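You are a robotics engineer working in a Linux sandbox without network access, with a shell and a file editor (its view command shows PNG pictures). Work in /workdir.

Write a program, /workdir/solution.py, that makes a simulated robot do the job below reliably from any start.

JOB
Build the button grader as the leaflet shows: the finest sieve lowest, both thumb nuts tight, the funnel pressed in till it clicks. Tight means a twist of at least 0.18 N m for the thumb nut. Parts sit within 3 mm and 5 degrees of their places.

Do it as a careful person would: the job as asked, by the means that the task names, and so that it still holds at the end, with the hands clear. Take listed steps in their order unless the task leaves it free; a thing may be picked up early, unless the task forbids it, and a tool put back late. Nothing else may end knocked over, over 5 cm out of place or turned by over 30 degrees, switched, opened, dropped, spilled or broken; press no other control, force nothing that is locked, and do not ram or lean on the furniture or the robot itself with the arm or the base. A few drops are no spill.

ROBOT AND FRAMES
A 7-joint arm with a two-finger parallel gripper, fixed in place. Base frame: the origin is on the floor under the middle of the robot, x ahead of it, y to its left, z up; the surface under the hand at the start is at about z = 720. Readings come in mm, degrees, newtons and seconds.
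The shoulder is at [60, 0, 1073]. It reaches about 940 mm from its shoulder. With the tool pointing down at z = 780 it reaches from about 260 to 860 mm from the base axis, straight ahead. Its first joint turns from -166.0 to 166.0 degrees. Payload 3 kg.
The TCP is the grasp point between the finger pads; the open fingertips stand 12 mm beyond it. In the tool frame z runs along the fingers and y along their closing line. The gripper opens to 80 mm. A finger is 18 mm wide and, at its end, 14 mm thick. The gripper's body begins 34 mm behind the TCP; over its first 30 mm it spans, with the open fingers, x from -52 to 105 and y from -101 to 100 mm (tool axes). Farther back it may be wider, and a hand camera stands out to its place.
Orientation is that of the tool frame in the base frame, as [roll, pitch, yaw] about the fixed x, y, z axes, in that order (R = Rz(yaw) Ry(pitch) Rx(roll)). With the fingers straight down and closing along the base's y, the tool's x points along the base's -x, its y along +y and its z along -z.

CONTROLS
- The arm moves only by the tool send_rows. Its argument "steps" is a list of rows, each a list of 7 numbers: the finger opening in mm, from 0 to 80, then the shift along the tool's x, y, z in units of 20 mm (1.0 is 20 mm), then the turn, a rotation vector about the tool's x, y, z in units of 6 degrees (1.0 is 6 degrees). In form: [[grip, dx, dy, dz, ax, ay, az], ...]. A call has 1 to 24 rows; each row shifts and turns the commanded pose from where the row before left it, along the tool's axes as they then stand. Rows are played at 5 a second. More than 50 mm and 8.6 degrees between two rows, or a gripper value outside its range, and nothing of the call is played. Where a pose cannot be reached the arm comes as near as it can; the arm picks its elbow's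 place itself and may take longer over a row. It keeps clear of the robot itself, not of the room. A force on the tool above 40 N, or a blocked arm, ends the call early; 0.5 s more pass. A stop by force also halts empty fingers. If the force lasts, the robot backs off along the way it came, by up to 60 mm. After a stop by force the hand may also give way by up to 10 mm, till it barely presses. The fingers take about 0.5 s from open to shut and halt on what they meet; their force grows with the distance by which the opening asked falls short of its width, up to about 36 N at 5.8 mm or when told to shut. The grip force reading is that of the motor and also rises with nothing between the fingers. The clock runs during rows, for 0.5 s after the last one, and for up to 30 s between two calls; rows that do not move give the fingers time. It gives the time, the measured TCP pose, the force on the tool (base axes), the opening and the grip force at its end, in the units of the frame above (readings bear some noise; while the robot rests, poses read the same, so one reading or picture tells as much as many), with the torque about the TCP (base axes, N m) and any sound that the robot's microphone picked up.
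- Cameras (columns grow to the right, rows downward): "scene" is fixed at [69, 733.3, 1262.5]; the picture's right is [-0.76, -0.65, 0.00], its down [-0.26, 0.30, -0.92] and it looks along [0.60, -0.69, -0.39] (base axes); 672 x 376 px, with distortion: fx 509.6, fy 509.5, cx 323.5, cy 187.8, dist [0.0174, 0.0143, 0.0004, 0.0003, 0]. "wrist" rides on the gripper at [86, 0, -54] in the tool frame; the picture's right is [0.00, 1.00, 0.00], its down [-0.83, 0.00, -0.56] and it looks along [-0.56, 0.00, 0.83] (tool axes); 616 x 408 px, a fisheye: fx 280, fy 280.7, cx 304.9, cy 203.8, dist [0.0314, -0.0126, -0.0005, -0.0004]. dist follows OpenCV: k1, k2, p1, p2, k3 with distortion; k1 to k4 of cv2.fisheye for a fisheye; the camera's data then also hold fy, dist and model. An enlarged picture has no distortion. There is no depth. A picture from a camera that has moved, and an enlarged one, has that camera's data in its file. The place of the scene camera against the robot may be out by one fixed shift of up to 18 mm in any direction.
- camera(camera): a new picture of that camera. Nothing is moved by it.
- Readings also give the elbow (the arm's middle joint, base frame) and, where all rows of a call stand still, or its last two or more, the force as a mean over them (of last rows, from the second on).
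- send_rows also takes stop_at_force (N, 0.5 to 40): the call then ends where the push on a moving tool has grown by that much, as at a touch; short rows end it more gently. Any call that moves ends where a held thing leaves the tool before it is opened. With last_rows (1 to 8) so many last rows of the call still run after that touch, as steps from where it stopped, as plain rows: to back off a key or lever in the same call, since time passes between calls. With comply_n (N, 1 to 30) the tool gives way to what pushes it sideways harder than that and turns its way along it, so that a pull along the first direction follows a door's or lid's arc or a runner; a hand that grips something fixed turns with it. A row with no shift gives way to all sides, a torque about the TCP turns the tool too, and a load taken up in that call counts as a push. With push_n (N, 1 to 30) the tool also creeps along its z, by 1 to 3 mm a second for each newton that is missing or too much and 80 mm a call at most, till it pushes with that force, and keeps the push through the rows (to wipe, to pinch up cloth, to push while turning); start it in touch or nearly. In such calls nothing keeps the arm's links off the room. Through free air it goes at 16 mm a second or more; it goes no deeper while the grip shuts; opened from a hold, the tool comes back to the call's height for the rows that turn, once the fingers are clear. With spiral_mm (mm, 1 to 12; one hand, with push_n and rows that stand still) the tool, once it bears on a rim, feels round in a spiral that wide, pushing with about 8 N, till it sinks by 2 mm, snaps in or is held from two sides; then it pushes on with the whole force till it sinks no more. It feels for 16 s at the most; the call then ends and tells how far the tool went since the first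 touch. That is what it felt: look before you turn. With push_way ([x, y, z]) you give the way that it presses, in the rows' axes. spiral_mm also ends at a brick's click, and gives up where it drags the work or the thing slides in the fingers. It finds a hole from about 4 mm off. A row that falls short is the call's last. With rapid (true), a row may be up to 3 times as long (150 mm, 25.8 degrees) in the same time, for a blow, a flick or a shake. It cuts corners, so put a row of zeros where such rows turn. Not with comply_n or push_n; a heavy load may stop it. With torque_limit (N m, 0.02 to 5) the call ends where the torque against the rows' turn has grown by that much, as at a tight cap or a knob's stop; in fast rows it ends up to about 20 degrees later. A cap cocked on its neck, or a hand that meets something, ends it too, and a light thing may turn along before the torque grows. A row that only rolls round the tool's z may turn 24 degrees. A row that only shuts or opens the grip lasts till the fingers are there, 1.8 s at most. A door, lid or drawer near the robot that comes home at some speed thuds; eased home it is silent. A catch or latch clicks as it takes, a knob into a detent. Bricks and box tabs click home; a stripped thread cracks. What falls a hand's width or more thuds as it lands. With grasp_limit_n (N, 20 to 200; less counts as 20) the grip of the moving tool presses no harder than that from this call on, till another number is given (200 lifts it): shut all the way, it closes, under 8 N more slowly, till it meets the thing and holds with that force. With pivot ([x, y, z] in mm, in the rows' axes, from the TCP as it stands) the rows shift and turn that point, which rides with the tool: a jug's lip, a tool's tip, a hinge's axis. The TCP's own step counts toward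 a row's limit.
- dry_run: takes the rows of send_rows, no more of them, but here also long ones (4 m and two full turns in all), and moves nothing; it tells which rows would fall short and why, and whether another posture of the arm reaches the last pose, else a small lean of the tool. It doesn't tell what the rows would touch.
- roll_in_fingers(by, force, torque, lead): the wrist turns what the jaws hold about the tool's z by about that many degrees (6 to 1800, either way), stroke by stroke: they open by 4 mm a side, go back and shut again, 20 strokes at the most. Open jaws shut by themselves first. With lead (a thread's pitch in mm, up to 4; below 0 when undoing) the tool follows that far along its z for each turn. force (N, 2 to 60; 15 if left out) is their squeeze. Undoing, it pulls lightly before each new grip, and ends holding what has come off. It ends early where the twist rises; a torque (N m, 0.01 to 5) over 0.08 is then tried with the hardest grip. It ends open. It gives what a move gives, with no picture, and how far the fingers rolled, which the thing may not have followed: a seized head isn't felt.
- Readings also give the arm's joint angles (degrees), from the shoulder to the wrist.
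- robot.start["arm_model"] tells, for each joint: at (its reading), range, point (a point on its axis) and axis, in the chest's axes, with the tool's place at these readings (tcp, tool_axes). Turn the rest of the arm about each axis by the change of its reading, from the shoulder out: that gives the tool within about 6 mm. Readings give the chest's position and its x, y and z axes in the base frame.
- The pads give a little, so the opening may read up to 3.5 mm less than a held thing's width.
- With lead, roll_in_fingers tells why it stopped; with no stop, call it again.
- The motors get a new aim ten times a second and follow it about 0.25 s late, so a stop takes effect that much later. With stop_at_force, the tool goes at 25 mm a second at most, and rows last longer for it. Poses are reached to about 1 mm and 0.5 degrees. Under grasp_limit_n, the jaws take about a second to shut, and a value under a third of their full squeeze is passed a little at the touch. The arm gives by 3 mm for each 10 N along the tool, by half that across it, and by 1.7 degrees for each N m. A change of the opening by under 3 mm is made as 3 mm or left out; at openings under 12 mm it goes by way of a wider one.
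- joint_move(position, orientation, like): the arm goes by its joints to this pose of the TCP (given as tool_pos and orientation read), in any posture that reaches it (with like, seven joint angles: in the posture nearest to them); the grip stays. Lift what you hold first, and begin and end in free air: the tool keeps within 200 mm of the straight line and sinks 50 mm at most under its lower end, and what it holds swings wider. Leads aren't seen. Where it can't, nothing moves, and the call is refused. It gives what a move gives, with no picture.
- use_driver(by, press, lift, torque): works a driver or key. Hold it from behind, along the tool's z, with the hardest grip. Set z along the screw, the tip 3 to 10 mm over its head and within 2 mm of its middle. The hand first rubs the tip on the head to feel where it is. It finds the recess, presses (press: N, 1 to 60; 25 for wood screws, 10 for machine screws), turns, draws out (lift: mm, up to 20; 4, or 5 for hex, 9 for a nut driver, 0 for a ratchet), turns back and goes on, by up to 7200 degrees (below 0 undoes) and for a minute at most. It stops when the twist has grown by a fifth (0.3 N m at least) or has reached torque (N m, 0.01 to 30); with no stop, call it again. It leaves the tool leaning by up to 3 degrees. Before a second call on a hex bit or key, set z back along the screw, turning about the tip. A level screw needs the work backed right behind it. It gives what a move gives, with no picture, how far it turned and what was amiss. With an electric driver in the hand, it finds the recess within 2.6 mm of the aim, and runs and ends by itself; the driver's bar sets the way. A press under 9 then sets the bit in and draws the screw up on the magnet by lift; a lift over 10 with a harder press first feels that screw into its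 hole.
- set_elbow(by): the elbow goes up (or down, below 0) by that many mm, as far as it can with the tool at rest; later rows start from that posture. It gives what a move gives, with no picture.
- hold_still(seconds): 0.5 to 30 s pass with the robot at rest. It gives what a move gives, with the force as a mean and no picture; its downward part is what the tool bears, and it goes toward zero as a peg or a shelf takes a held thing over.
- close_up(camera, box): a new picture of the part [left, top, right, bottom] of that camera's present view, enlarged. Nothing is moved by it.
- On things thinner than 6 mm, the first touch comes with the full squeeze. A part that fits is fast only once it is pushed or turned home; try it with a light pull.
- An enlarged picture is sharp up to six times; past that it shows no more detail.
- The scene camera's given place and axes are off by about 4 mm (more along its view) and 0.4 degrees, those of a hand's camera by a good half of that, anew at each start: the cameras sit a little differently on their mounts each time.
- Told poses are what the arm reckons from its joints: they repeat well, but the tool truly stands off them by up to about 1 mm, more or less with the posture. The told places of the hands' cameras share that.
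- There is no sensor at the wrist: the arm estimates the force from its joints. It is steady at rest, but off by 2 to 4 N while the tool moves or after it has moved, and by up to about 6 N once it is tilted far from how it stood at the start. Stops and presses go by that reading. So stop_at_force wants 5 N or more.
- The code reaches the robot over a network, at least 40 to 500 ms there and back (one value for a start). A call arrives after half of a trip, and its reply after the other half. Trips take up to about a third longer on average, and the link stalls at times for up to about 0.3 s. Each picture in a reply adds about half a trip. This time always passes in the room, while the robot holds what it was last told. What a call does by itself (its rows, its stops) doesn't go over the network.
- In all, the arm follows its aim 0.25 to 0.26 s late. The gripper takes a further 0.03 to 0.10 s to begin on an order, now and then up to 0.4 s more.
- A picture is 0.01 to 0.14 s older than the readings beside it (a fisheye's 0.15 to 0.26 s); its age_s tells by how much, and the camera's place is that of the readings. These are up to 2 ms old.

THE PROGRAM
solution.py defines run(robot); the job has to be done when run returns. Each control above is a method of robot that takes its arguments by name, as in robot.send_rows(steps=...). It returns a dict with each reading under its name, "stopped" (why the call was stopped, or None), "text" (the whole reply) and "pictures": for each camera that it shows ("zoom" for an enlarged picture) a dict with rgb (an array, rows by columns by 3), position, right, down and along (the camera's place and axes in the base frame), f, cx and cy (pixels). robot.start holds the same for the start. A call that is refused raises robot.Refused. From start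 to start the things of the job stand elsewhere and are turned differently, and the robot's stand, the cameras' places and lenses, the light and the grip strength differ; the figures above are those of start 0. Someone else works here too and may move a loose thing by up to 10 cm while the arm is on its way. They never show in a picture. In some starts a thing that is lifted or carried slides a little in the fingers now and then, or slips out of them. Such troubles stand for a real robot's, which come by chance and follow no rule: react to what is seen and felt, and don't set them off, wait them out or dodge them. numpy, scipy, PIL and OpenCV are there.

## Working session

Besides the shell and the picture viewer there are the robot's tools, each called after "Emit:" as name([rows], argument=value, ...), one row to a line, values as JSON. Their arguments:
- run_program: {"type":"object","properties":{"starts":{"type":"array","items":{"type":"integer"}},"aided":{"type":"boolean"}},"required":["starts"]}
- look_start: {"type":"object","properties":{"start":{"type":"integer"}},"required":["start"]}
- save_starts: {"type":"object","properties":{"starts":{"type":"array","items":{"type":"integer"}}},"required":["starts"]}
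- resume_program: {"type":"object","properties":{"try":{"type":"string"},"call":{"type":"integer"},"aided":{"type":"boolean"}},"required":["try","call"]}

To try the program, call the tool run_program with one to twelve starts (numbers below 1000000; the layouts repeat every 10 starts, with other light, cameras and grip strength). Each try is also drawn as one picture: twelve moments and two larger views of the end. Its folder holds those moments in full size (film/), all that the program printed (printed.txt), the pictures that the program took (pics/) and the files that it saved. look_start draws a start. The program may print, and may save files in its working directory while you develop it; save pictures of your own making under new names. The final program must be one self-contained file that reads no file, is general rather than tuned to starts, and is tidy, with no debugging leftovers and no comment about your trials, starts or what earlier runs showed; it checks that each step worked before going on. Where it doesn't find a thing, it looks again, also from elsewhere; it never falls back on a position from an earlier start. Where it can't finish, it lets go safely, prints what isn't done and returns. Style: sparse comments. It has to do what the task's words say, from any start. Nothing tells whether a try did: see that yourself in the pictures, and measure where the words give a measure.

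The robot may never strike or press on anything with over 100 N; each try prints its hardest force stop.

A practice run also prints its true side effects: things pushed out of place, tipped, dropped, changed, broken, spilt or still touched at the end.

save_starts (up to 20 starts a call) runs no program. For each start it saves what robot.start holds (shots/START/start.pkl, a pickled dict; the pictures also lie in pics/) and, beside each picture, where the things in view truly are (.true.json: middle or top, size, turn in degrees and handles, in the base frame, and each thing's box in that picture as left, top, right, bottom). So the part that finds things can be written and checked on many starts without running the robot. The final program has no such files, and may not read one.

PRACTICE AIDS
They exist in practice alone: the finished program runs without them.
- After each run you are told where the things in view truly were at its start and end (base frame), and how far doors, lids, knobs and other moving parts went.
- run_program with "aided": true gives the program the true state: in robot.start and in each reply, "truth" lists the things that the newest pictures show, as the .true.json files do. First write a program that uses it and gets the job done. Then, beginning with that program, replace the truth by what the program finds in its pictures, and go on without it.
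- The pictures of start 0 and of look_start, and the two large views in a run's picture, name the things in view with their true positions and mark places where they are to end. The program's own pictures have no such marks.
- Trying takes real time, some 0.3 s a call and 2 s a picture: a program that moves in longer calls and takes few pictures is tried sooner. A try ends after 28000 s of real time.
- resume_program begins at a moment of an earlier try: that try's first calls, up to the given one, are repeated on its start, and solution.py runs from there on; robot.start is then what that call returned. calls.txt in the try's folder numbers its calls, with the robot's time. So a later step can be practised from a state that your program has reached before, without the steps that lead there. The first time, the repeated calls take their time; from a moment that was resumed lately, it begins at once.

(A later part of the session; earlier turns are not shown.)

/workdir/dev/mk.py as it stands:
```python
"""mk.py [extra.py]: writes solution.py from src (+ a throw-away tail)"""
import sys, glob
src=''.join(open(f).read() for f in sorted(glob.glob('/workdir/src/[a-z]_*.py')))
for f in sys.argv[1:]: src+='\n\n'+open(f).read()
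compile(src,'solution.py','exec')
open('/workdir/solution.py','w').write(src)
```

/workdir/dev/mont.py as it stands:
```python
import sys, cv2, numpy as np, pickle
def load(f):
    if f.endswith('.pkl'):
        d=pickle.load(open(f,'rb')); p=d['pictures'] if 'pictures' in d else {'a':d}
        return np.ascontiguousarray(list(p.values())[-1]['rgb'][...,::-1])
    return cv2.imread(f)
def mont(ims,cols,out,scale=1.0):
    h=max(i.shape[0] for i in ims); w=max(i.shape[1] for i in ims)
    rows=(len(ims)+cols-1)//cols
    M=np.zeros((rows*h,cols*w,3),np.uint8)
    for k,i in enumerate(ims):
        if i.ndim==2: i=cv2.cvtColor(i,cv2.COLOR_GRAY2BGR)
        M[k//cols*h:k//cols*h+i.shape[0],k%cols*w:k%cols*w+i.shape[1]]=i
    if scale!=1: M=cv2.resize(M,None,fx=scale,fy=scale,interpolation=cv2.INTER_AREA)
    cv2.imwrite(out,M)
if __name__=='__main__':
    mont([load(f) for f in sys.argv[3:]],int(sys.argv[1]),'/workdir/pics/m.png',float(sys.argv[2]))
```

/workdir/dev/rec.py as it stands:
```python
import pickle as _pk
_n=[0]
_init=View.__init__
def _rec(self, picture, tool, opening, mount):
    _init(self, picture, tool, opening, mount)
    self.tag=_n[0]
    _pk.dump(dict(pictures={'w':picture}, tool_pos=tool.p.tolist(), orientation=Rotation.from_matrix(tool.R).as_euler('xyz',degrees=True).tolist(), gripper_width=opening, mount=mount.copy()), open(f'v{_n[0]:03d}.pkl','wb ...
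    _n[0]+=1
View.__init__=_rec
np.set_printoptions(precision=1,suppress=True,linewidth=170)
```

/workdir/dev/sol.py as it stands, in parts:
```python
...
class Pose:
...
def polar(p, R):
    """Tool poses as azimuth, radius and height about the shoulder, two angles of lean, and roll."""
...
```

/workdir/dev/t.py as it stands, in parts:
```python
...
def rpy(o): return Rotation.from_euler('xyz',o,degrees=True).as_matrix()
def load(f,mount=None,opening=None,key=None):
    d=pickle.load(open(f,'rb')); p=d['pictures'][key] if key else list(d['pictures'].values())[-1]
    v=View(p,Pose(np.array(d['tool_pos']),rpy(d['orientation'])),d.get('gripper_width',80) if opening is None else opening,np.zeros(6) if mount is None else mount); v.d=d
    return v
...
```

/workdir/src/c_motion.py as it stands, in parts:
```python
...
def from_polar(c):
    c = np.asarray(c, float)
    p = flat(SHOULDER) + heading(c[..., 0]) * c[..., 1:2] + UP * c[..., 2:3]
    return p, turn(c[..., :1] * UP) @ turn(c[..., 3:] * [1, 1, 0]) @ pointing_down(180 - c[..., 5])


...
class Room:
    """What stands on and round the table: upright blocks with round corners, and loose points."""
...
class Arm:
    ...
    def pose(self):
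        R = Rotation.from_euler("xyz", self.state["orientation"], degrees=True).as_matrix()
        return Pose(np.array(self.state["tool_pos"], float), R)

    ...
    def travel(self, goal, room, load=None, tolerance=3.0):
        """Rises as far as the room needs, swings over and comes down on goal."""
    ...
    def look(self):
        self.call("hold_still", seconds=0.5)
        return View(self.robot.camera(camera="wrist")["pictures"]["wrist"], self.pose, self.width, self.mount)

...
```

Emit:
run_program(starts=[0,1,2,3,4,5,6,7,8,9], aided=true)

```text
start 0: the program ran to its end; ended at 58 s after 37 calls; force stops 0; side effects: none; picture: runs/012_start0/film.png
truly, at the start (base frame, mm): catch pan middle [799.0, 272.0, 734.0], turned -90.0 degrees; blue sieve middle [566.0, -15.0, 734.0], turned 178.0 degrees; green sieve middle [498.0, 150.0, 734.0], turned -178.0 degrees; yellow sieve middle [765.0, -236.0, 734.0], turned 99.0 degrees; orange sieve middle [589.0, 264.0, 734.0], turned -88.0 degrees; red sieve middle [693.0, -58.0, 734.0], turned -159.0 degrees; sieve lid middle [700.0, 393.0, 737.0], turned 105.0 degrees; clamp bar middle [820.0, 114.0, 725.0], turned -89.0 degrees; thumb nut middle [811.0, -72.0, 727.0], turned -84.0 degrees; thumb nut middle [625.0, 168.0, 727.0], turned 87.0 degrees; funnel middle [486.0, -185.0, 741.0], turned 29.0 degrees
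truly, at the end (base frame, mm): catch pan middle [799.0, 272.0, 734.0], turned -90.0 degrees; blue sieve middle [566.0, -15.0, 734.0], turned 178.0 degrees; green sieve middle [498.0, 150.0, 734.0], turned -178.0 degrees; yellow sieve middle [765.0, -236.0, 734.0], turned 99.0 degrees; orange sieve middle [589.0, 264.0, 734.0], turned -88.0 degrees; red sieve middle [693.0, -58.0, 734.0], turned -159.0 degrees; sieve lid middle [700.0, 393.0, 737.0], turned 105.0 degrees; clamp bar middle [820.0, 114.0, 725.0], turned -89.0 degrees; thumb nut middle [811.0, -72.0, 727.0], turned -84.0 degrees; thumb nut middle [625.0, 168.0, 727.0], turned 87.0 degrees; funnel middle [486.0, -185.0, 741.0], turned 29.0 degrees; button centre middle [660.0, 495.0, 725.0], turned -90.0 degrees; button back middle [660.0, 555.0, 744.0], turned -90.0 degrees; button centre middle [715.0, 495.0, 725.0], turned -90.0 degrees; button back middle [715.0, 555.0, 744.0], turned -90.0 degrees; parts rail middle [715.0, 555.0, 729.0], turned 0.0 degrees
[-12.2, 1.3, -14.8, 114.2, 0.3, 64.5, -0.1] 3.2
[-0.1, 1.3, -2.7, 114.2, -0.1, 64.6, 0.0] 7.5
[(0.62, array([692., 104., 720.]), 90), (0.57, array([695., -61., 720.]), 90), (0.55, array([ 770., -239.,  720.]), 66)] [(0.71, array([697., 109., 716.]), 90), (0.41, array([ 769., -239.,  722.]), 66), (0.37, array([696., -60., 722.]), 90)]
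[6.3, 11.0, 3.5, 119.2, -0.8, 49.9, 0.7] 18.0
[18.4, 19.3, -4.5, 107.3, 1.8, 53.6, 93.1] 24.0
[-9.5, 19.9, 15.8, 107.3, -6.5, 53.6, -90.4] 33.1
[-10.4, 10.1, -1.5, 108.7, -0.1, 61.4, -0.2] 43.1
[2.8, 10.3, 9.9, 108.6, -2.0, 61.4, 1.0] 50.4
[16.2, 10.5, 21.2, 109.1, -4.5, 61.0, 3.0] 57.8

start 1: the program ran to its end; ended at 49 s after 37 calls; force stops 0; side effects: none; picture: runs/012_start1/film.png
truly, at the start (base frame, mm): catch pan middle [540.0, -238.0, 734.0], turned -58.0 degrees; blue sieve middle [559.0, -445.0, 734.0], turned -40.0 degrees; green sieve middle [461.0, 73.0, 734.0], turned -127.0 degrees; yellow sieve middle [712.0, -529.0, 734.0], turned 73.0 degrees; orange sieve middle [465.0, -97.0, 734.0], turned -98.0 degrees; red sieve middle [687.0, -396.0, 734.0], turned -93.0 degrees; sieve lid middle [655.0, 42.0, 737.0], turned -106.0 degrees; clamp bar middle [788.0, -223.0, 725.0], turned 95.0 degrees; thumb nut middle [666.0, -55.0, 727.0], turned 5.0 degrees; thumb nut middle [742.0, -82.0, 727.0], turned -66.0 degrees; funnel middle [500.0, -578.0, 741.0], turned -78.0 degrees; button centre middle [610.0, 145.0, 725.0], turned -90.0 degrees
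truly, at the end (base frame, mm): catch pan middle [540.0, -238.0, 734.0], turned -58.0 degrees; blue sieve middle [559.0, -445.0, 734.0], turned -40.0 degrees; green sieve middle [461.0, 73.0, 734.0], turned -127.0 degrees; yellow sieve middle [712.0, -529.0, 734.0], turned 73.0 degrees; orange sieve middle [465.0, -97.0, 734.0], turned -98.0 degrees; red sieve middle [687.0, -396.0, 734.0], turned -93.0 degrees; sieve lid middle [655.0, 42.0, 737.0], turned -106.0 degrees; clamp bar middle [788.0, -223.0, 725.0], turned 95.0 degrees; thumb nut middle [666.0, -55.0, 727.0], turned 5.0 degrees; thumb nut middle [742.0, -82.0, 727.0], turned -66.0 degrees; funnel middle [500.0, -578.0, 741.0], turned -78.0 degrees; button centre middle [665.0, 145.0, 725.0], turned -90.0 degrees; button centre middle [610.0, 145.0, 725.0], turned -90.0 degrees; button centre middle [720.0, 145.0, 725.0], turned -90.0 degrees; button back middle [665.0, 205.0, 744.0], turned -90.0 degrees; button back middle [610.0, 205.0, 744.0], turned -90.0 degrees
[-0.8, 1.2, -2.7, 114.3, 0.0, 64.3, 0.1] 3.3
[11.3, 1.1, 9.4, 114.3, -0.1, 64.6, 0.3] 6.7
[(0.55, array([ 537., -245.,  720.]), 90), (0.51, array([653.,  43., 720.]), 98), (0.43, array([ 644., -239.,  720.]), 90)] [(0.47, array([ 644., -240.,  719.]), 90), (0.38, array([ 539., -243.,  719.]), 93), (0.22, array([653.,  44., 722.]), 97)]
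[-10.8, 9.4, -11.6, 121.7, 2.3, 49.2, -1.9] 16.9
[-0.3, 17.8, -18.5, 110.7, 7.1, 52.5, 90.2] 21.8
[-26.9, 16.8, -0.1, 111.0, 0.3, 51.9, -94.5] 29.7
[-27.1, 10.4, -17.7, 108.9, 3.3, 61.3, -2.1] 37.8
[-13.9, 10.0, -6.3, 108.9, 1.1, 61.0, -0.8] 43.5
[-0.7, 9.8, 5.1, 109.2, -1.0, 60.9, 0.5] 49.2

start 2: the program ran to its end; ended at 56 s after 37 calls; force stops 0; side effects: none; picture: runs/012_start2/film.png
truly, at the start (base frame, mm): catch pan middle [743.0, 315.0, 734.0], turned -84.0 degrees; blue sieve middle [524.0, -73.0, 734.0], turned 53.0 degrees; green sieve middle [422.0, 373.0, 734.0], turned 116.0 degrees; yellow sieve middle [698.0, -112.0, 734.0], turned -130.0 degrees; orange sieve middle [610.0, 378.0, 734.0], turned -64.0 degrees; red sieve middle [525.0, 152.0, 734.0], turned -105.0 degrees; sieve lid middle [775.0, 453.0, 737.0], turned -104.0 degrees; clamp bar middle [768.0, 154.0, 725.0], turned -85.0 degrees; thumb nut middle [605.0, 474.0, 727.0], turned 134.0 degrees; thumb nut middle [596.0, 57.0, 727.0], turned -74.0 degrees; funnel middle [668.0, 51.0, 741.0], turned 2.0 degrees
truly, at the end (base frame, mm): catch pan middle [743.0, 315.0, 734.0], turned -84.0 degrees; blue sieve middle [524.0, -73.0, 734.0], turned 53.0 degrees; green sieve middle [422.0, 373.0, 734.0], turned 116.0 degrees; yellow sieve middle [698.0, -112.0, 734.0], turned -130.0 degrees; orange sieve middle [610.0, 378.0, 734.0], turned -64.0 degrees; red sieve middle [525.0, 152.0, 734.0], turned -105.0 degrees; sieve lid middle [775.0, 453.0, 737.0], turned -104.0 degrees; clamp bar middle [768.0, 154.0, 725.0], turned -85.0 degrees; thumb nut middle [605.0, 474.0, 727.0], turned 134.0 degrees; thumb nut middle [596.0, 57.0, 727.0], turned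 -74.0 degrees; funnel middle [668.0, 51.0, 741.0], turned 2.0 degrees; button centre middle [610.0, 545.0, 725.0], turned -90.0 degrees; button back middle [610.0, 605.0, 744.0], turned -90.0 degrees; button centre middle [665.0, 545.0, 725.0], turned -90.0 degrees; button back middle [665.0, 605.0, 744.0], turned -90.0 degrees; parts rail middle [665.0, 605.0, 729.0], turned 0.0 degrees
[2.9, 1.4, 14.5, 113.9, -0.5, 64.9, 0.4] 4.1
[15.4, 1.4, 26.1, 114.1, -0.7, 64.6, 0.6] 8.1
[(0.6, array([637., 159., 720.]), 90), (0.57, array([769., 447., 720.]), 134), (0.57, array([521., 150., 720.]), 90)] [(0.67, array([642., 159., 722.]), 90), (0.32, array([522., 151., 723.]), 90), (0.32, array([768., 445., 719.]), 134)]
[2.6, 4.8, 12.7, 128.0, -1.0, 47.4, 0.7] 18.0
[12.7, 12.7, 7.8, 117.1, -2.3, 50.2, 96.4] 23.6
[-9.9, 13.4, 21.2, 117.1, -6.3, 50.5, -90.3] 32.4
[-10.7, 10.1, 4.8, 108.8, -1.2, 61.2, 1.2] 42.0
[2.7, 10.3, 15.9, 109.0, -3.1, 61.0, 1.8] 48.8
[13.1, 11.4, 30.6, 109.0, -6.7, 61.4, 4.7] 55.6

start 3: the program ran to its end; ended at 58 s after 37 calls; force stops 0; side effects: none; picture: runs/012_start3/film.png
truly, at the start (base frame, mm): catch pan middle [750.0, 273.0, 734.0], turned -90.0 degrees; blue sieve middle [463.0, -9.0, 734.0], turned 47.0 degrees; green sieve middle [445.0, 291.0, 734.0], turned 96.0 degrees; yellow sieve middle [782.0, -174.0, 734.0], turned -91.0 degrees; orange sieve middle [553.0, 150.0, 734.0], turned -90.0 degrees; red sieve middle [741.0, -40.0, 734.0], turned 119.0 degrees; sieve lid middle [762.0, 383.0, 737.0], turned 88.0 degrees; clamp bar middle [824.0, 130.0, 725.0], turned -89.0 degrees; thumb nut middle [552.0, 239.0, 727.0], turned 32.0 degrees; thumb nut middle [569.0, 47.0, 727.0], turned 73.0 degrees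; funnel middle [645.0, -191.0, 741.0], turned -85.0 degrees
truly, at the end (base frame, mm): catch pan middle [750.0, 273.0, 734.0], turned -90.0 degrees; blue sieve middle [463.0, -9.0, 734.0], turned 47.0 degrees; green sieve middle [445.0, 291.0, 734.0], turned 96.0 degrees; yellow sieve middle [782.0, -174.0, 734.0], turned -91.0 degrees; orange sieve middle [553.0, 150.0, 734.0], turned -90.0 degrees; red sieve middle [741.0, -40.0, 734.0], turned 119.0 degrees; sieve lid middle [762.0, 383.0, 737.0], turned 88.0 degrees; clamp bar middle [824.0, 130.0, 725.0], turned -89.0 degrees; thumb nut middle [552.0, 239.0, 727.0], turned 32.0 degrees; thumb nut middle [569.0, 47.0, 727.0], turned 73.0 degrees; funnel middle [645.0, -191.0, 741.0], turned -85.0 degrees; button centre middle [660.0, 495.0, 725.0], turned -90.0 degrees; button back middle [660.0, 555.0, 744.0], turned -90.0 degrees; button centre middle [715.0, 495.0, 725.0], turned -90.0 degrees; button back middle [715.0, 555.0, 744.0], turned -90.0 degrees; parts rail middle [715.0, 555.0, 729.0], turned 0.0 degrees
[39.1, 1.3, -19.0, 114.1, 0.6, 64.7, -0.4] 4.4
[49.6, 1.5, -5.3, 113.9, -0.2, 64.8, 0.3] 8.5
[(0.59, array([555., 143., 720.]), 0), (0.54, array([755., 376., 720.]), 158), (0.54, array([687., 107., 720.]), 90)] [(0.58, array([693., 107., 720.]), 90), (0.4, array([556., 142., 719.]), 0), (0.29, array([752., 375., 720.]), 157)]
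[34.1, 11.9, -25.3, 119.8, 6.9, 49.6, -4.9] 19.3
[45.8, 22.1, -34.5, 107.9, 15.2, 54.5, 84.6] 25.1
[15.1, 18.9, -10.9, 108.2, 4.8, 53.0, -97.8] 33.9
[17.6, 11.6, -31.4, 108.7, 6.6, 61.6, -4.5] 43.7
[29.2, 10.3, -18.2, 109.1, 3.5, 61.1, -2.3] 50.6
[40.7, 9.9, -5.0, 109.1, 1.1, 60.9, -1.1] 57.6

start 4: the program ran to its end; ended at 52 s after 37 calls; force stops 0; side effects: none; picture: runs/012_start4/film.png
truly, at the start (base frame, mm): catch pan middle [230.0, 718.0, 734.0], turned 179.0 degrees; blue sieve middle [458.0, 745.0, 734.0], turned 4.0 degrees; green sieve middle [88.0, 597.0, 734.0], turned -93.0 degrees; yellow sieve middle [682.0, 484.0, 734.0], turned -121.0 degrees; orange sieve middle [206.0, 528.0, 734.0], turned -5.0 degrees; red sieve middle [622.0, 636.0, 734.0], turned -48.0 degrees; sieve lid middle [97.0, 764.0, 737.0], turned 28.0 degrees; clamp bar middle [362.0, 478.0, 725.0], turned 125.0 degrees; thumb nut middle [263.0, 804.0, 727.0], turned -142.0 degrees; thumb nut middle [501.0, 624.0, 727.0], turned 121.0 degrees; funnel middle [558.0, 504.0, 741.0], turned -170.0 degrees
truly, at the end (base frame, mm): catch pan middle [230.0, 718.0, 734.0], turned 179.0 degrees; blue sieve middle [458.0, 745.0, 734.0], turned 4.0 degrees; green sieve middle [88.0, 597.0, 734.0], turned -93.0 degrees; yellow sieve middle [682.0, 484.0, 734.0], turned -121.0 degrees; orange sieve middle [206.0, 528.0, 734.0], turned -5.0 degrees; red sieve middle [622.0, 636.0, 734.0], turned -48.0 degrees; sieve lid middle [97.0, 764.0, 737.0], turned 28.0 degrees; clamp bar middle [362.0, 478.0, 725.0], turned 125.0 degrees; thumb nut middle [263.0, 804.0, 727.0], turned -142.0 degrees; thumb nut middle [501.0, 624.0, 727.0], turned 121.0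 degrees; funnel middle [558.0, 504.0, 741.0], turned -170.0 degrees; button centre middle [5.0, 610.0, 725.0], turned 0.0 degrees; button back middle [-55.0, 610.0, 744.0], turned 0.0 degrees; button centre middle [5.0, 665.0, 725.0], turned 0.0 degrees; button back middle [-55.0, 665.0, 744.0], turned 0.0 degrees; parts rail middle [-55.0, 665.0, 729.0], turned 90.0 degrees
[47.2, 1.4, -8.4, 113.9, 0.2, 64.9, -0.2] 3.4
[57.9, 1.3, 5.2, 114.3, -0.4, 64.3, 0.4] 7.3
[(0.66, array([391., 637., 720.]), 0), (0.57, array([101., 759., 720.]), 172), (0.54, array([ 83., 600., 720.]), 138)] [(0.7, array([391., 638., 719.]), 0), (0.44, array([ 84., 599., 722.]), 141), (0.37, array([ 99., 757., 721.]), 172)]
[60.4, 22.8, 2.5, 101.9, -1.1, 55.5, 0.5] 15.7
[75.3, 32.3, -10.6, 87.4, 6.3, 60.7, 90.8] 21.2
[44.7, 33.3, 17.3, 86.8, -10.5, 61.9, -88.1] 29.7
[39.8, 9.9, 1.4, 109.0, -0.4, 61.1, 0.3] 38.6
[51.9, 10.5, 14.1, 108.5, -3.0, 61.7, 2.0] 44.9
[68.3, 10.6, 22.0, 109.0, -4.6, 61.0, 3.5] 51.3

start 5: the program ran to its end; ended at 61 s after 37 calls; force stops 0; side effects: none; picture: runs/012_start5/film.png
truly, at the start (base frame, mm): catch pan middle [560.0, 443.0, 734.0], turned 30.0 degrees; blue sieve middle [570.0, 143.0, 734.0], turned 15.0 degrees; green sieve middle [324.0, 446.0, 734.0], turned -104.0 degrees; yellow sieve middle [884.0, 129.0, 734.0], turned -73.0 degrees; orange sieve middle [487.0, 269.0, 734.0], turned 8.0 degrees; red sieve middle [758.0, 227.0, 734.0], turned -20.0 degrees; sieve lid middle [528.0, 589.0, 737.0], turned -133.0 degrees; clamp bar middle [737.0, 412.0, 725.0], turned -48.0 degrees; thumb nut middle [383.0, 350.0, 727.0], turned -128.0 degrees; thumb nut middle [696.0, 131.0, 727.0], turned 21.0 degrees; funnel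 middle [733.0, -62.0, 741.0], turned 122.0 degrees
truly, at the end (base frame, mm): catch pan middle [560.0, 443.0, 734.0], turned 30.0 degrees; blue sieve middle [570.0, 143.0, 734.0], turned 15.0 degrees; green sieve middle [324.0, 446.0, 734.0], turned -104.0 degrees; yellow sieve middle [884.0, 129.0, 734.0], turned -73.0 degrees; orange sieve middle [487.0, 269.0, 734.0], turned 8.0 degrees; red sieve middle [758.0, 227.0, 734.0], turned -20.0 degrees; sieve lid middle [528.0, 589.0, 737.0], turned -133.0 degrees; clamp bar middle [737.0, 412.0, 725.0], turned -48.0 degrees; thumb nut middle [383.0, 350.0, 727.0], turned -128.0 degrees; thumb nut middle [696.0, 131.0, 727.0], turned 21.0 degrees; funnel middle [733.0, -62.0, 741.0], turned 122.0 degrees; button centre middle [364.0, 569.0, 725.0], turned -45.0 degrees; button back middle [322.0, 612.0, 744.0], turned -45.0 degrees; button centre middle [403.0, 608.0, 725.0], turned -45.0 degrees; button back middle [360.0, 651.0, 744.0], turned -45.0 degrees; parts rail middle [360.0, 651.0, 729.0], turned 45.0 degrees
[59.7, 1.6, -22.4, 113.9, 0.6, 64.9, -0.5] 4.7
[69.6, 1.0, -8.2, 114.5, 0.3, 64.0, -0.1] 9.1
[(0.56, array([660., 318., 720.]), 135), (0.55, array([574., 138., 720.]), 58), (0.55, array([324., 447., 720.]), 82)] [(0.65, array([663., 321., 720.]), 135), (0.35, array([326., 448., 718.]), 82), (0.34, array([575., 139., 720.]), 59)]
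[49.9, 18.4, -23.4, 110.4, 8.6, 53.2, -5.9] 19.5
[61.1, 29.7, -33.7, 97.0, 18.6, 59.2, 83.2] 25.7
[30.4, 25.9, -7.7, 97.2, 4.1, 57.4, -96.5] 35.1
[30.0, 11.1, -24.9, 108.7, 5.0, 61.5, -3.2] 45.3
[45.0, 10.2, -15.4, 108.9, 3.5, 61.1, -2.5] 52.7
[56.5, 9.8, -2.1, 109.2, 0.3, 60.9, -0.1] 60.1

start 6: the program ran to its end; ended at 50 s after 37 calls; force stops 0; side effects: none; picture: runs/012_start6/film.png
truly, at the start (base frame, mm): catch pan middle [484.0, 589.0, 734.0], turned -42.0 degrees; blue sieve middle [478.0, 259.0, 734.0], turned 125.0 degrees; green sieve middle [241.0, 556.0, 734.0], turned -122.0 degrees; yellow sieve middle [866.0, 272.0, 734.0], turned 120.0 degrees; orange sieve middle [380.0, 477.0, 734.0], turned -142.0 degrees; red sieve middle [735.0, 310.0, 734.0], turned 48.0 degrees; sieve lid middle [429.0, 720.0, 737.0], turned 60.0 degrees; clamp bar middle [646.0, 527.0, 725.0], turned -47.0 degrees; thumb nut middle [393.0, 351.0, 727.0], turned 32.0 degrees; thumb nut middle [470.0, 406.0, 727.0], turned 77.0 degrees; funnel middle [757.0, 152.0, 741.0], turned -160.0 degrees
truly, at the end (base frame, mm): catch pan middle [484.0, 589.0, 734.0], turned -42.0 degrees; blue sieve middle [478.0, 259.0, 734.0], turned 125.0 degrees; green sieve middle [241.0, 556.0, 734.0], turned -122.0 degrees; yellow sieve middle [866.0, 272.0, 734.0], turned 120.0 degrees; orange sieve middle [380.0, 477.0, 734.0], turned -142.0 degrees; red sieve middle [735.0, 310.0, 734.0], turned 48.0 degrees; sieve lid middle [429.0, 720.0, 737.0], turned 60.0 degrees; clamp bar middle [646.0, 527.0, 725.0], turned -47.0 degrees; thumb nut middle [393.0, 351.0, 727.0], turned 32.0 degrees; thumb nut middle [470.0, 406.0, 727.0], turned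 77.0 degrees; funnel middle [757.0, 152.0, 741.0], turned -160.0 degrees; button centre middle [258.0, 675.0, 725.0], turned -45.0 degrees; button back middle [216.0, 718.0, 744.0], turned -45.0 degrees; button centre middle [297.0, 714.0, 725.0], turned -45.0 degrees; button back middle [255.0, 757.0, 744.0], turned -45.0 degrees; parts rail middle [255.0, 757.0, 729.0], turned 45.0 degrees
[20.8, 1.2, -18.8, 114.2, 0.7, 64.6, -0.1] 3.8
[31.7, 1.3, -5.4, 114.1, 0.0, 64.8, -0.4] 7.4
[(0.66, array([553., 421., 720.]), 135), (0.58, array([379., 478., 720.]), 36), (0.55, array([875., 271., 720.]), 62)] [(0.66, array([554., 420., 715.]), 133), (0.44, array([378., 478., 718.]), 36), (0.4, array([876., 270., 721.]), 60)]
[38.4, 11.5, 2.1, 118.6, -1.0, 49.9, 1.1] 16.3
[52.6, 19.9, -8.5, 106.6, 3.7, 53.8, 91.9] 21.2
[25.1, 20.1, 11.7, 106.6, -5.3, 53.6, -91.0] 29.2
[22.6, 10.1, -3.8, 108.8, 0.5, 61.3, 0.2] 37.7
[34.7, 9.9, 8.6, 109.1, -1.7, 61.1, 1.3] 43.8
[47.1, 10.7, 21.0, 108.7, -4.2, 61.4, 2.8] 49.8

start 7: the program crashed; ended at 35 s after 20 calls; force stops 0; side effects: none; picture: runs/012_start7/film.png
truly, at the start (base frame, mm): catch pan middle [503.0, 466.0, 734.0], turned -38.0 degrees; blue sieve middle [695.0, 193.0, 734.0], turned -56.0 degrees; green sieve middle [341.0, 456.0, 734.0], turned -144.0 degrees; yellow sieve middle [854.0, 175.0, 734.0], turned -48.0 degrees; orange sieve middle [455.0, 264.0, 734.0], turned 108.0 degrees; red sieve middle [772.0, 343.0, 734.0], turned 47.0 degrees; sieve lid middle [439.0, 604.0, 737.0], turned -38.0 degrees; clamp bar middle [654.0, 510.0, 725.0], turned -25.0 degrees; thumb nut middle [582.0, 627.0, 727.0], turned -72.0 degrees; thumb nut middle [560.0, 217.0, 727.0], turned -15.0 degrees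; funnel middle [736.0, 87.0, 741.0], turned -133.0 degrees
truly, at the end (base frame, mm): catch pan middle [503.0, 466.0, 734.0], turned -38.0 degrees; blue sieve middle [695.0, 193.0, 734.0], turned -56.0 degrees; green sieve middle [341.0, 456.0, 734.0], turned -144.0 degrees; yellow sieve middle [854.0, 175.0, 734.0], turned -48.0 degrees; orange sieve middle [455.0, 264.0, 734.0], turned 108.0 degrees; red sieve middle [772.0, 343.0, 734.0], turned 47.0 degrees; sieve lid middle [439.0, 604.0, 737.0], turned -38.0 degrees; clamp bar middle [654.0, 510.0, 725.0], turned -25.0 degrees; thumb nut middle [582.0, 627.0, 727.0], turned -72.0 degrees; thumb nut middle [560.0, 217.0, 727.0], turned -15.0 degrees; funnel middle [736.0, 87.0, 741.0], turned -133.0 degrees; leaflet middle [863.0, 538.0, 853.0], turned -44.0 degrees
[35.7, 1.4, 7.5, 113.9, -0.2, 64.8, 0.0] 3.9
[47.0, 1.6, 20.3, 113.8, -0.5, 64.7, 0.9] 7.7
[(0.53, array([436., 598., 720.]), 135), (0.5, array([863., 166., 720.]), 22), (0.49, array([502., 465., 720.]), 142)] [(0.41, array([864., 169., 720.]), 23), (0.34, array([503., 467., 720.]), 141), (0.24, array([434., 597., 720.]), 135)]
[14.8, 43.3, -4.5, 68.4, 3.2, 68.5, -1.7] 21.1
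[17.6, 66.1, -7.4, 28.0, 6.7, 86.1, 91.0] 30.5
Traceback (most recent call last):
  File "solution.py", line 624, in run
    arm.travel(Pose(p+R[:,0]*50,R),Room([])); v=arm.look(); arm.zoom(v,base.p+UP*40,260)
    ~~~~~~~~~~^^^^^^^^^^^^^^^^^^^^^^^^^^^^^^
  File "solution.py", line 573, in travel
    if self.follow([Pose(*pose) for pose in zip(p, R)]):
       ~~~~~~~~~~~^^^^^^^^^^^^^^^^^^^^^^^^^^^^^^^^^^^^^
  File "solution.py", line 538, in follow
    here, path = here @ Pose(shift, turn(spin)), path[share == 1:]
                                                 ~~~~^^^^^^^^^^^^^
TypeError: slice indices must be integers or None or have an __index__ method

start 8: the program crashed; ended at 7 s after 5 calls; force stops 0; side effects: none; picture: runs/012_start8/film.png
truly, at the start (base frame, mm): catch pan middle [119.0, 734.0, 734.0], turned 9.0 degrees; blue sieve middle [265.0, 542.0, 734.0], turned -21.0 degrees; green sieve middle [8.0, 559.0, 734.0], turned -76.0 degrees; yellow sieve middle [633.0, 462.0, 734.0], turned -98.0 degrees; orange sieve middle [138.0, 609.0, 734.0], turned 1.0 degrees; red sieve middle [483.0, 662.0, 734.0], turned -9.0 degrees; sieve lid middle [-9.0, 741.0, 737.0], turned -96.0 degrees; clamp bar middle [298.0, 764.0, 725.0], turned -8.0 degrees; thumb nut middle [100.0, 487.0, 727.0], turned 16.0 degrees; thumb nut middle [384.0, 538.0, 727.0], turned -177.0 degrees; funnel middle [389.0, 384.0, 741.0], turned 105.0 degrees
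truly, at the end (base frame, mm): catch pan middle [119.0, 734.0, 734.0], turned 9.0 degrees; blue sieve middle [265.0, 542.0, 734.0], turned -21.0 degrees; green sieve middle [8.0, 559.0, 734.0], turned -76.0 degrees; yellow sieve middle [633.0, 462.0, 734.0], turned -98.0 degrees; orange sieve middle [138.0, 609.0, 734.0], turned 1.0 degrees; red sieve middle [483.0, 662.0, 734.0], turned -9.0 degrees; sieve lid middle [-9.0, 741.0, 737.0], turned -96.0 degrees; clamp bar middle [298.0, 764.0, 725.0], turned -8.0 degrees; thumb nut middle [100.0, 487.0, 727.0], turned 16.0 degrees; thumb nut middle [384.0, 538.0, 727.0], turned -177.0 degrees; funnel middle [389.0, 384.0, 741.0], turned 105.0 degrees; button centre middle [-95.0, 610.0, 725.0], turned 0.0 degrees; button back middle [-155.0, 610.0, 744.0], turned 0.0 degrees; button centre middle [-95.0, 665.0, 725.0], turned 0.0 degrees; button back middle [-155.0, 665.0, 744.0], turned 0.0 degrees; parts rail middle [-155.0, 665.0, 729.0], turned 90.0 degrees
Traceback (most recent call last):
  File "solution.py", line 616, in run
    arm.travel(Pose(*from_polar([az0+d,560,1090,0,0,0])),room); views.append(arm.look())
    ~~~~~~~~~~^^^^^^^^^^^^^^^^^^^^^^^^^^^^^^^^^^^^^^^^^^^^^^^^
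  File "solution.py", line 575, in travel
    self.move(goal, tolerance)
    ~~~~~~~~~^^^^^^^^^^^^^^^^^
  File "solution.py", line 560, in move
    raise Failed("the arm fell short")
<run_path>.Failed: the arm fell short

start 9: the program ran to its end; ended at 50 s after 37 calls; force stops 0; side effects: none; picture: runs/012_start9/film.png
truly, at the start (base frame, mm): catch pan middle [590.0, 201.0, 734.0], turned -85.0 degrees; blue sieve middle [596.0, 72.0, 734.0], turned -128.0 degrees; green sieve middle [529.0, 489.0, 734.0], turned 20.0 degrees; yellow sieve middle [790.0, -117.0, 734.0], turned -76.0 degrees; orange sieve middle [638.0, 353.0, 734.0], turned 12.0 degrees; red sieve middle [747.0, 72.0, 734.0], turned 131.0 degrees; sieve lid middle [738.0, 505.0, 737.0], turned -79.0 degrees; clamp bar middle [799.0, 256.0, 725.0], turned 111.0 degrees; thumb nut middle [843.0, 103.0, 727.0], turned 95.0 degrees; thumb nut middle [693.0, -63.0, 727.0], turned -53.0 degrees; funnel middle [448.0, -23.0, 741.0], turned -66.0 degrees
truly, at the end (base frame, mm): catch pan middle [590.0, 201.0, 734.0], turned -85.0 degrees; blue sieve middle [596.0, 72.0, 734.0], turned -128.0 degrees; green sieve middle [529.0, 489.0, 734.0], turned 20.0 degrees; yellow sieve middle [790.0, -117.0, 734.0], turned -76.0 degrees; orange sieve middle [638.0, 353.0, 734.0], turned 12.0 degrees; red sieve middle [747.0, 72.0, 734.0], turned 131.0 degrees; sieve lid middle [738.0, 505.0, 737.0], turned -79.0 degrees; clamp bar middle [799.0, 256.0, 725.0], turned 111.0 degrees; thumb nut middle [843.0, 103.0, 727.0], turned 95.0 degrees; thumb nut middle [693.0, -63.0, 727.0], turned -53.0 degrees; funnel middle [448.0, -23.0, 741.0], turned -66.0 degrees;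 button centre middle [660.0, 595.0, 725.0], turned -90.0 degrees; button back middle [660.0, 655.0, 744.0], turned -90.0 degrees; button centre middle [715.0, 595.0, 725.0], turned -90.0 degrees; button back middle [715.0, 655.0, 744.0], turned -90.0 degrees
[-11.6, 1.3, -8.3, 114.1, 0.4, 64.7, -0.5] 2.9
[0.7, 1.6, 3.6, 113.8, -0.5, 64.7, 0.6] 6.8
[(0.64, array([693., 203., 720.]), 90), (0.61, array([591., 203., 720.]), 78), (0.56, array([598.,  72., 720.]), 170)] [(0.67, array([695., 209., 716.]), 90), (0.44, array([591., 202., 720.]), 78), (0.35, array([598.,  72., 721.]), 170)]
[8.5, 14.7, 10.1, 114.0, -3.0, 51.5, 2.2] 15.7
[22.7, 22.8, -0.1, 101.9, 0.0, 55.2, 94.1] 20.9
[-6.7, 24.5, 22.9, 101.6, -10.9, 56.0, -87.3] 28.9
[-8.1, 9.9, 5.1, 109.0, -1.3, 61.0, 1.2] 37.3
[5.4, 10.4, 16.2, 108.7, -3.5, 61.5, 2.5] 43.4
[18.9, 11.0, 27.3, 109.0, -5.9, 61.1, 4.1] 49.4
```

```bash
cd /workdir; cat runs/012_start8/calls.txt; ls runs/012_start8 runs/012_start0; cd dev; python - <<'E'
from t import *
d=pickle.load(open('../shots/8/start.pkl','rb'))
P=Pose(np.array(d['tool_pos']),rpy(d['orientation'])); print(polar(P.p,P.R), d['joint angles'], d['elbow'])
for j in d['arm_model']['joints']: print(j['range'],end=' ')
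E
```

```text
1 4.1 s send_rows
2 4.9 s send_rows
3 5.6 s send_rows
4 6.4 s send_rows
5 7.2 s send_rows
runs/012_start0:
calls.txt
film
film.png
pics
printed.txt
solution.py
v000.pkl
v001.pkl
v002.pkl
v003.pkl
v004.pkl
v005.pkl
v006.pkl
v007.pkl
v008.pkl
v009.pkl
v010.pkl
v011.pkl
v012.pkl
v013.pkl

runs/012_start8:
calls.txt
film
film.png
pics
printed.txt
solution.py
[ 128.33  425.38 1127.8     0.      0.    128.33] [68.2, -39.1, 49.3, 132.9, 29.4, 76.9, 103.1] [-56.9, -123.0, 1351.8]Traceback (most recent call last):
  File "<stdin>", line 4, in <module>
KeyError: 'joints'
```

View /workdir/runs/012_start8/film.png

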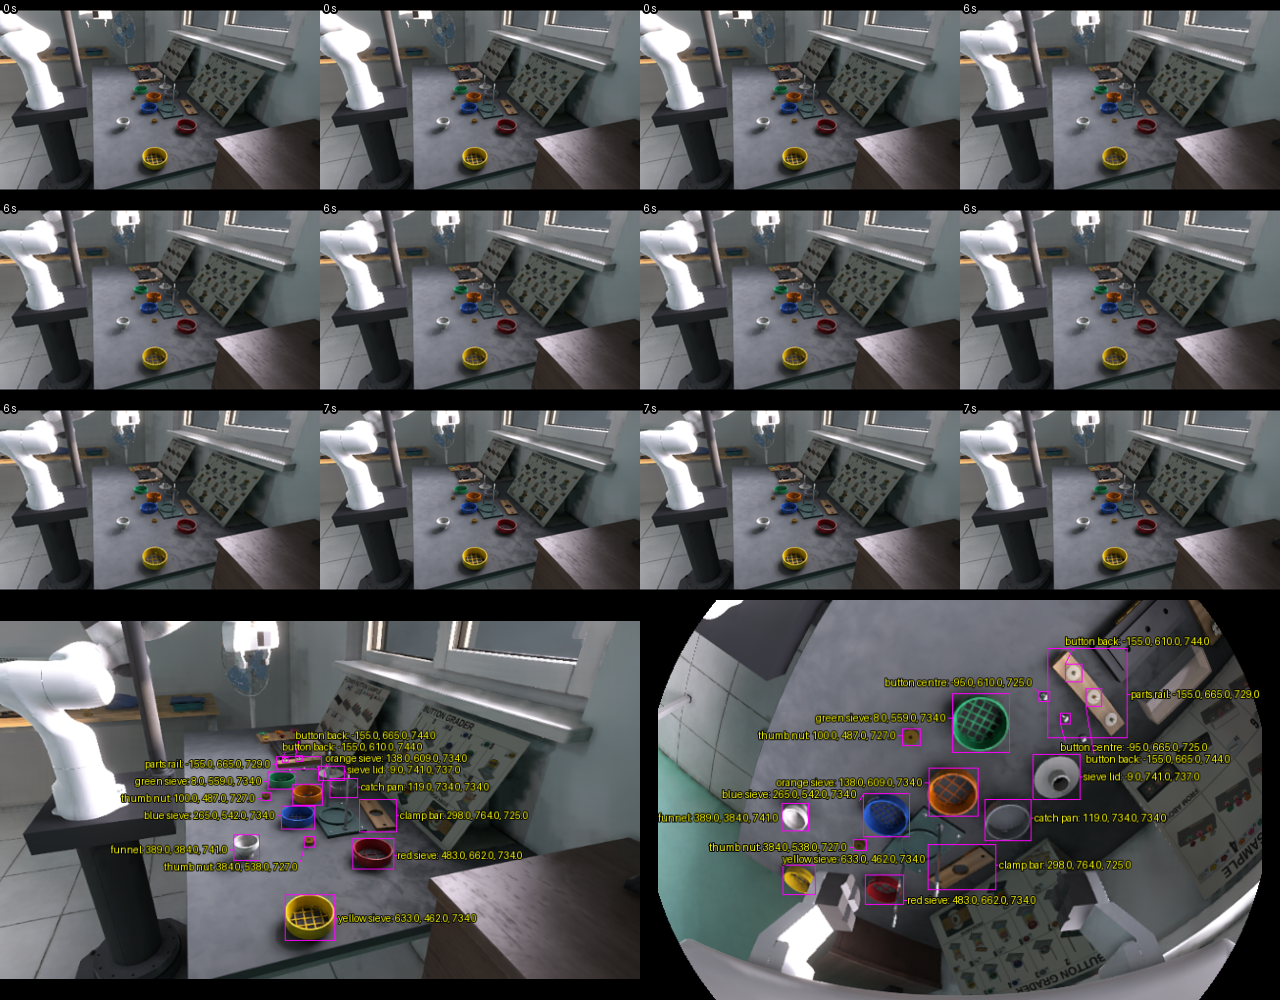

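```bash
cd /workdir; cat runs/008_start8/printed.txt | cut -c1-260 | head -12; cat > dev/x_t.py <<'E'
def run(robot):
    arm=Arm(robot)
    orig=arm.call
    def call(c,**k):
        r=orig(c,**k); s=arm.state
        print(c,polar(arm.pose.p,arm.pose.R),s['joint angles'],s['elbow'],'|'.join(l for l in s['text'].split('\n') if not l.startswith(('clock','tool_pos','orient','ft_f','wrist_t','gripper','joint','elbow','chest'))))
        return r
    arm.call=call
    try: arm.travel(Pose(*from_polar([73,560,1090,0,0,0])),Room([]))
    except Failed as e: print(e)
    arm.call('set_elbow',by=200)
    try: arm.travel(Pose(*from_polar([73,560,1090,0,0,0])),Room([]))
    except Failed as e: print(e)
    arm.call('set_elbow',by=200)
    try: arm.travel(Pose(*from_polar([100,700,900,0,0,0])),Room([]))
    except Failed as e: print(e)
    arm.call('set_elbow',by=200)
    arm.look()
E
sed -i 's/path\[share == 1:\]/path[int(share == 1):]/' src/c_motion.py; python dev/mk.py dev/rec.py dev/x_t.py; python dev/mont.py 3 0.75 $(for i in 0 1 2 3 4 5 6 7 8 9; do ls shots/$i/pics/*scene.png; done)
```

```text
(np.float64(0.1419906748734707), 60, array([370.        , 536.93575035, 945.        ]))
Traceback (most recent call last):
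  File "solution.py", line 88, in run
    a.last = robot.joint_move(position=[P[0], P[1], 1050], orientation=[180, 0, ((az + 90 + 180) % 360) - 180], like=[az, 10, 0, 110, 0, 55, 90])
             ~~~~~~~~~~~~~~~~^^^^^^^^^^^^^^^^^^^^^^^^^^^^^^^^^^^^^^^^^^^^^^^^^^^^^^^^^^^^^^^^^^^^^^^^^^^^^^^^^^^^^^^^^^^^^^^^^^^^^^^^^^^^^^^^^^^^
```

Emit:
run_program(starts=[8], aided=true)

```text
start 8: the program ran to its end; ended at 19 s after 20 calls; force stops 0; side effects: none; picture: runs/013_start8/film.png
truly, at the start (base frame, mm): catch pan middle [119.0, 734.0, 734.0], turned 9.0 degrees; blue sieve middle [265.0, 542.0, 734.0], turned -21.0 degrees; green sieve middle [8.0, 559.0, 734.0], turned -76.0 degrees; yellow sieve middle [633.0, 462.0, 734.0], turned -98.0 degrees; orange sieve middle [138.0, 609.0, 734.0], turned 1.0 degrees; red sieve middle [483.0, 662.0, 734.0], turned -9.0 degrees; sieve lid middle [-9.0, 741.0, 737.0], turned -96.0 degrees; clamp bar middle [298.0, 764.0, 725.0], turned -8.0 degrees; thumb nut middle [100.0, 487.0, 727.0], turned 16.0 degrees; thumb nut middle [384.0, 538.0, 727.0], turned -177.0 degrees; funnel middle [389.0, 384.0, 741.0], turned 105.0 degrees
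truly, at the end (base frame, mm): catch pan middle [119.0, 734.0, 734.0], turned 9.0 degrees; blue sieve middle [265.0, 542.0, 734.0], turned -21.0 degrees; green sieve middle [8.0, 559.0, 734.0], turned -76.0 degrees; yellow sieve middle [633.0, 462.0, 734.0], turned -98.0 degrees; orange sieve middle [138.0, 609.0, 734.0], turned 1.0 degrees; red sieve middle [483.0, 662.0, 734.0], turned -9.0 degrees; sieve lid middle [-9.0, 741.0, 737.0], turned -96.0 degrees; clamp bar middle [298.0, 764.0, 725.0], turned -8.0 degrees; thumb nut middle [100.0, 487.0, 727.0], turned 16.0 degrees; thumb nut middle [384.0, 538.0, 727.0], turned -177.0 degrees; funnel middle [389.0, 384.0, 741.0], turned 105.0 degrees; button centre middle [-95.0, 610.0, 725.0], turned 0.0 degrees; button back middle [-155.0, 610.0, 744.0], turned 0.0 degrees; button centre middle [-95.0, 665.0, 725.0], turned 0.0 degrees; button back middle [-155.0, 665.0, 744.0], turned 0.0 degrees; parts rail middle [-155.0, 665.0, 729.0], turned 90.0 degrees
11.2] [-238.1, 106.9, 1151.9] out of reach, approached as far as the arm can: row 1 (row 1: the arm would meet the robot's body; short by 12.0 mm and 2.0 degrees)
send_rows [  98.8  496.6 1107.7    0.     0.1   60. ] [-6.4, -82.6, 61.9, 117.9, 69.1, 110.8, 11.2] [-238.1, 106.9, 1151.9] out of reach, approached as far as the arm can: row 1 (row 1: the arm would meet the robot's body; short by 12.0 mm and 2.0 degrees)
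send_rows [  98.8  496.6 1107.7    0.     0.1   60. ] [-6.4, -82.6, 61.9, 117.9, 69.1, 110.8, 11.2] [-238.1, 106.9, 1151.9] out of reach, approached as far as the arm can: row 1 (row 1: the arm would meet the robot's body; short by 12.0 mm and 2.0 degrees)
the arm fell short
set_elbow [  98.8  496.6 1107.7    0.     0.1   60. ] [-6.4, -82.6, 61.9, 117.9, 69.1, 110.8, 11.2] [-238.1, 106.9, 1151.9] out of reach, approached as far as the arm can: row 1
send_rows [  99.   525.5 1078.8   -0.1    0.    51.5] [-7.4, -81.0, 67.2, 115.7, 71.3, 106.0, 4.9] [-234.9, 115.0, 1153.8] out of reach, approached as far as the arm can: row 3 (row 3: the arm would meet the robot's body; short by 24.0 mm and 5.0 degrees)
send_rows [  99.   525.3 1078.8   -0.1    0.    51.6] [-7.4, -81.0, 67.2, 115.8, 71.3, 106.0, 5.0] [-234.9, 115.0, 1153.8] out of reach, approached as far as the arm can: row 1 (row 1: the arm would meet the robot's body; short by 9.0 mm and 2.0 degrees)
send_rows [  99.   525.3 1078.8   -0.1    0.    51.6] [-7.4, -81.0, 67.2, 115.7, 71.3, 106.0, 5.0] [-234.9, 115.0, 1153.8] out of reach, approached as far as the arm can: row 1 (row 1: the arm would meet the robot's body; short by 9.0 mm and 2.0 degrees)
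send_rows [  99.   525.3 1078.8   -0.1    0.    51.6] [-7.4, -81.0, 67.2, 115.8, 71.3, 106.0, 5.0] [-234.9, 115.0, 1153.8] out of reach, approached as far as the arm can: row 1 (row 1: the arm would meet the robot's body; short by 9.0 mm and 2.0 degrees)
send_rows [  99.   525.3 1078.8   -0.1    0.    51.6] [-7.4, -81.0, 67.2, 115.7, 71.3, 106.0, 5.0] [-234.9, 115.0, 1153.8] out of reach, approached as far as the arm can: row 1 (row 1: the arm would meet the robot's body; short by 9.0 mm and 2.0 degrees)
the arm fell short
set_elbow [  99.   525.2 1078.7   -0.1    0.1   51.6] [-6.2, -78.3, 68.4, 115.9, 69.4, 103.6, 5.7] [-233.0, 109.1, 1166.9] out of reach, approached as far as the arm can: row 1
hold_still [  99.   525.2 1078.8   -0.1    0.    51.6] [-6.2, -78.3, 68.3, 115.9, 69.4, 103.6, 5.7] [-233.0, 109.1, 1166.9] mean force: [0.79, -0.7, 0.5]
```

View /workdir/pics/m.png

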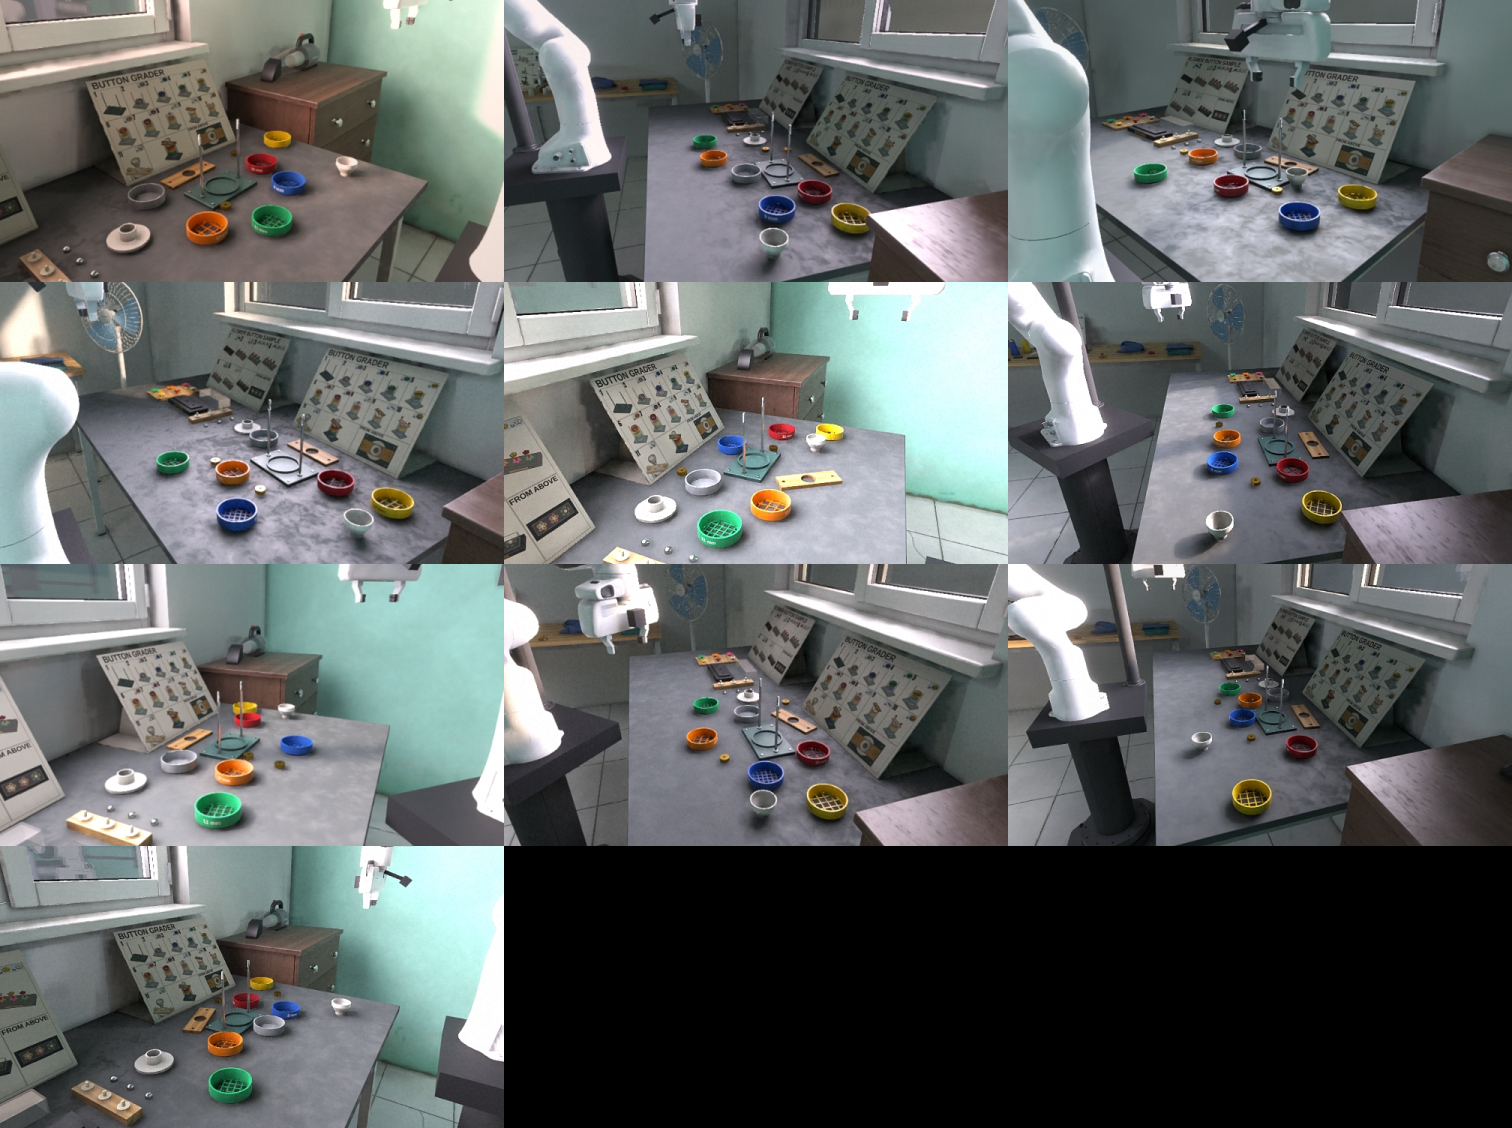

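```bash
cd /workdir; head -3 runs/013_start8/printed.txt | cut -c1-330; python -c "
import pickle
d=pickle.load(open('shots/8/start.pkl','rb')); print(str(d['arm_model'])[:900])"
```

```text
send_rows [  98.8  496.6 1107.6    0.     0.1   60.2] [-6.5, -82.7, 61.9, 117.9, 69.2, 110.8, 11.3] [-238.1, 106.9, 1151.9] out of reach, approached as far as the arm can: row 9 (row 9: the arm would meet the robot's body; short by 19.0 mm and 3.0 degrees)
send_rows [  98.8  496.6 1107.7    0.     0.1   60. ] [-6.4, -82.6, 61.9, 117.9, 69.1, 110.8, 11.2] [-238.1, 106.9, 1151.9] out of reach, approached as far as the arm can: row 1 (row 1: the arm would meet the robot's body; short by 12.0 mm and 2.0 degrees)
send_rows [  98.8  496.6 1107.7    0.     0.1   60. ] [-6.4, -82.6, 61.9, 117.9, 69.1, 110.8, 11.2] [-238.1, 106.9, 1151.9] out of reach, approached as far as the arm can: row 1 (row 1: the arm would meet the robot's body; short by 12.0 mm and 2.0 degrees)
{'at': [68.25, -39.1, 49.34, 132.89, 29.42, 76.87, 103.07], 'range': [[-164.0, 164.0], [-99.0, 99.0], [-164.0, 164.0], [6.0, 174.0], [-164.0, 164.0], [-33.0, 179.0], [-209.0, 119.0]], 'point': [[60.0, 0.0, 0.0], [60.0, 0.0, 0.0], [-13.9, -185.1, 245.2], [-56.5, -123.2, 279.1], [-184.1, 247.9, 261.9], [-184.1, 247.9, 261.9], [-204.0, 333.6, 154.9]], 'axis': [[0.0, 0.0, 1.0], [-0.9288, 0.3706, 0.0], [-0.2337, -0.5858, 0.776], [-0.8234, -0.3052, -0.4785], [-0.2198, 0.9488, -0.2271], [-0.9742, -0.2257, 0.0], [0.0, 0.0002, -1.0]], 'slides': [False, False, False, False, False, False, False], 'tcp': [-204.0, 333.7, 54.9], 'tool_axes': [[-1.0, 0.0004, 0.0], [0.0004, 1.0, 0.0002], [0.0, 0.0002, -1.0]]}
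```

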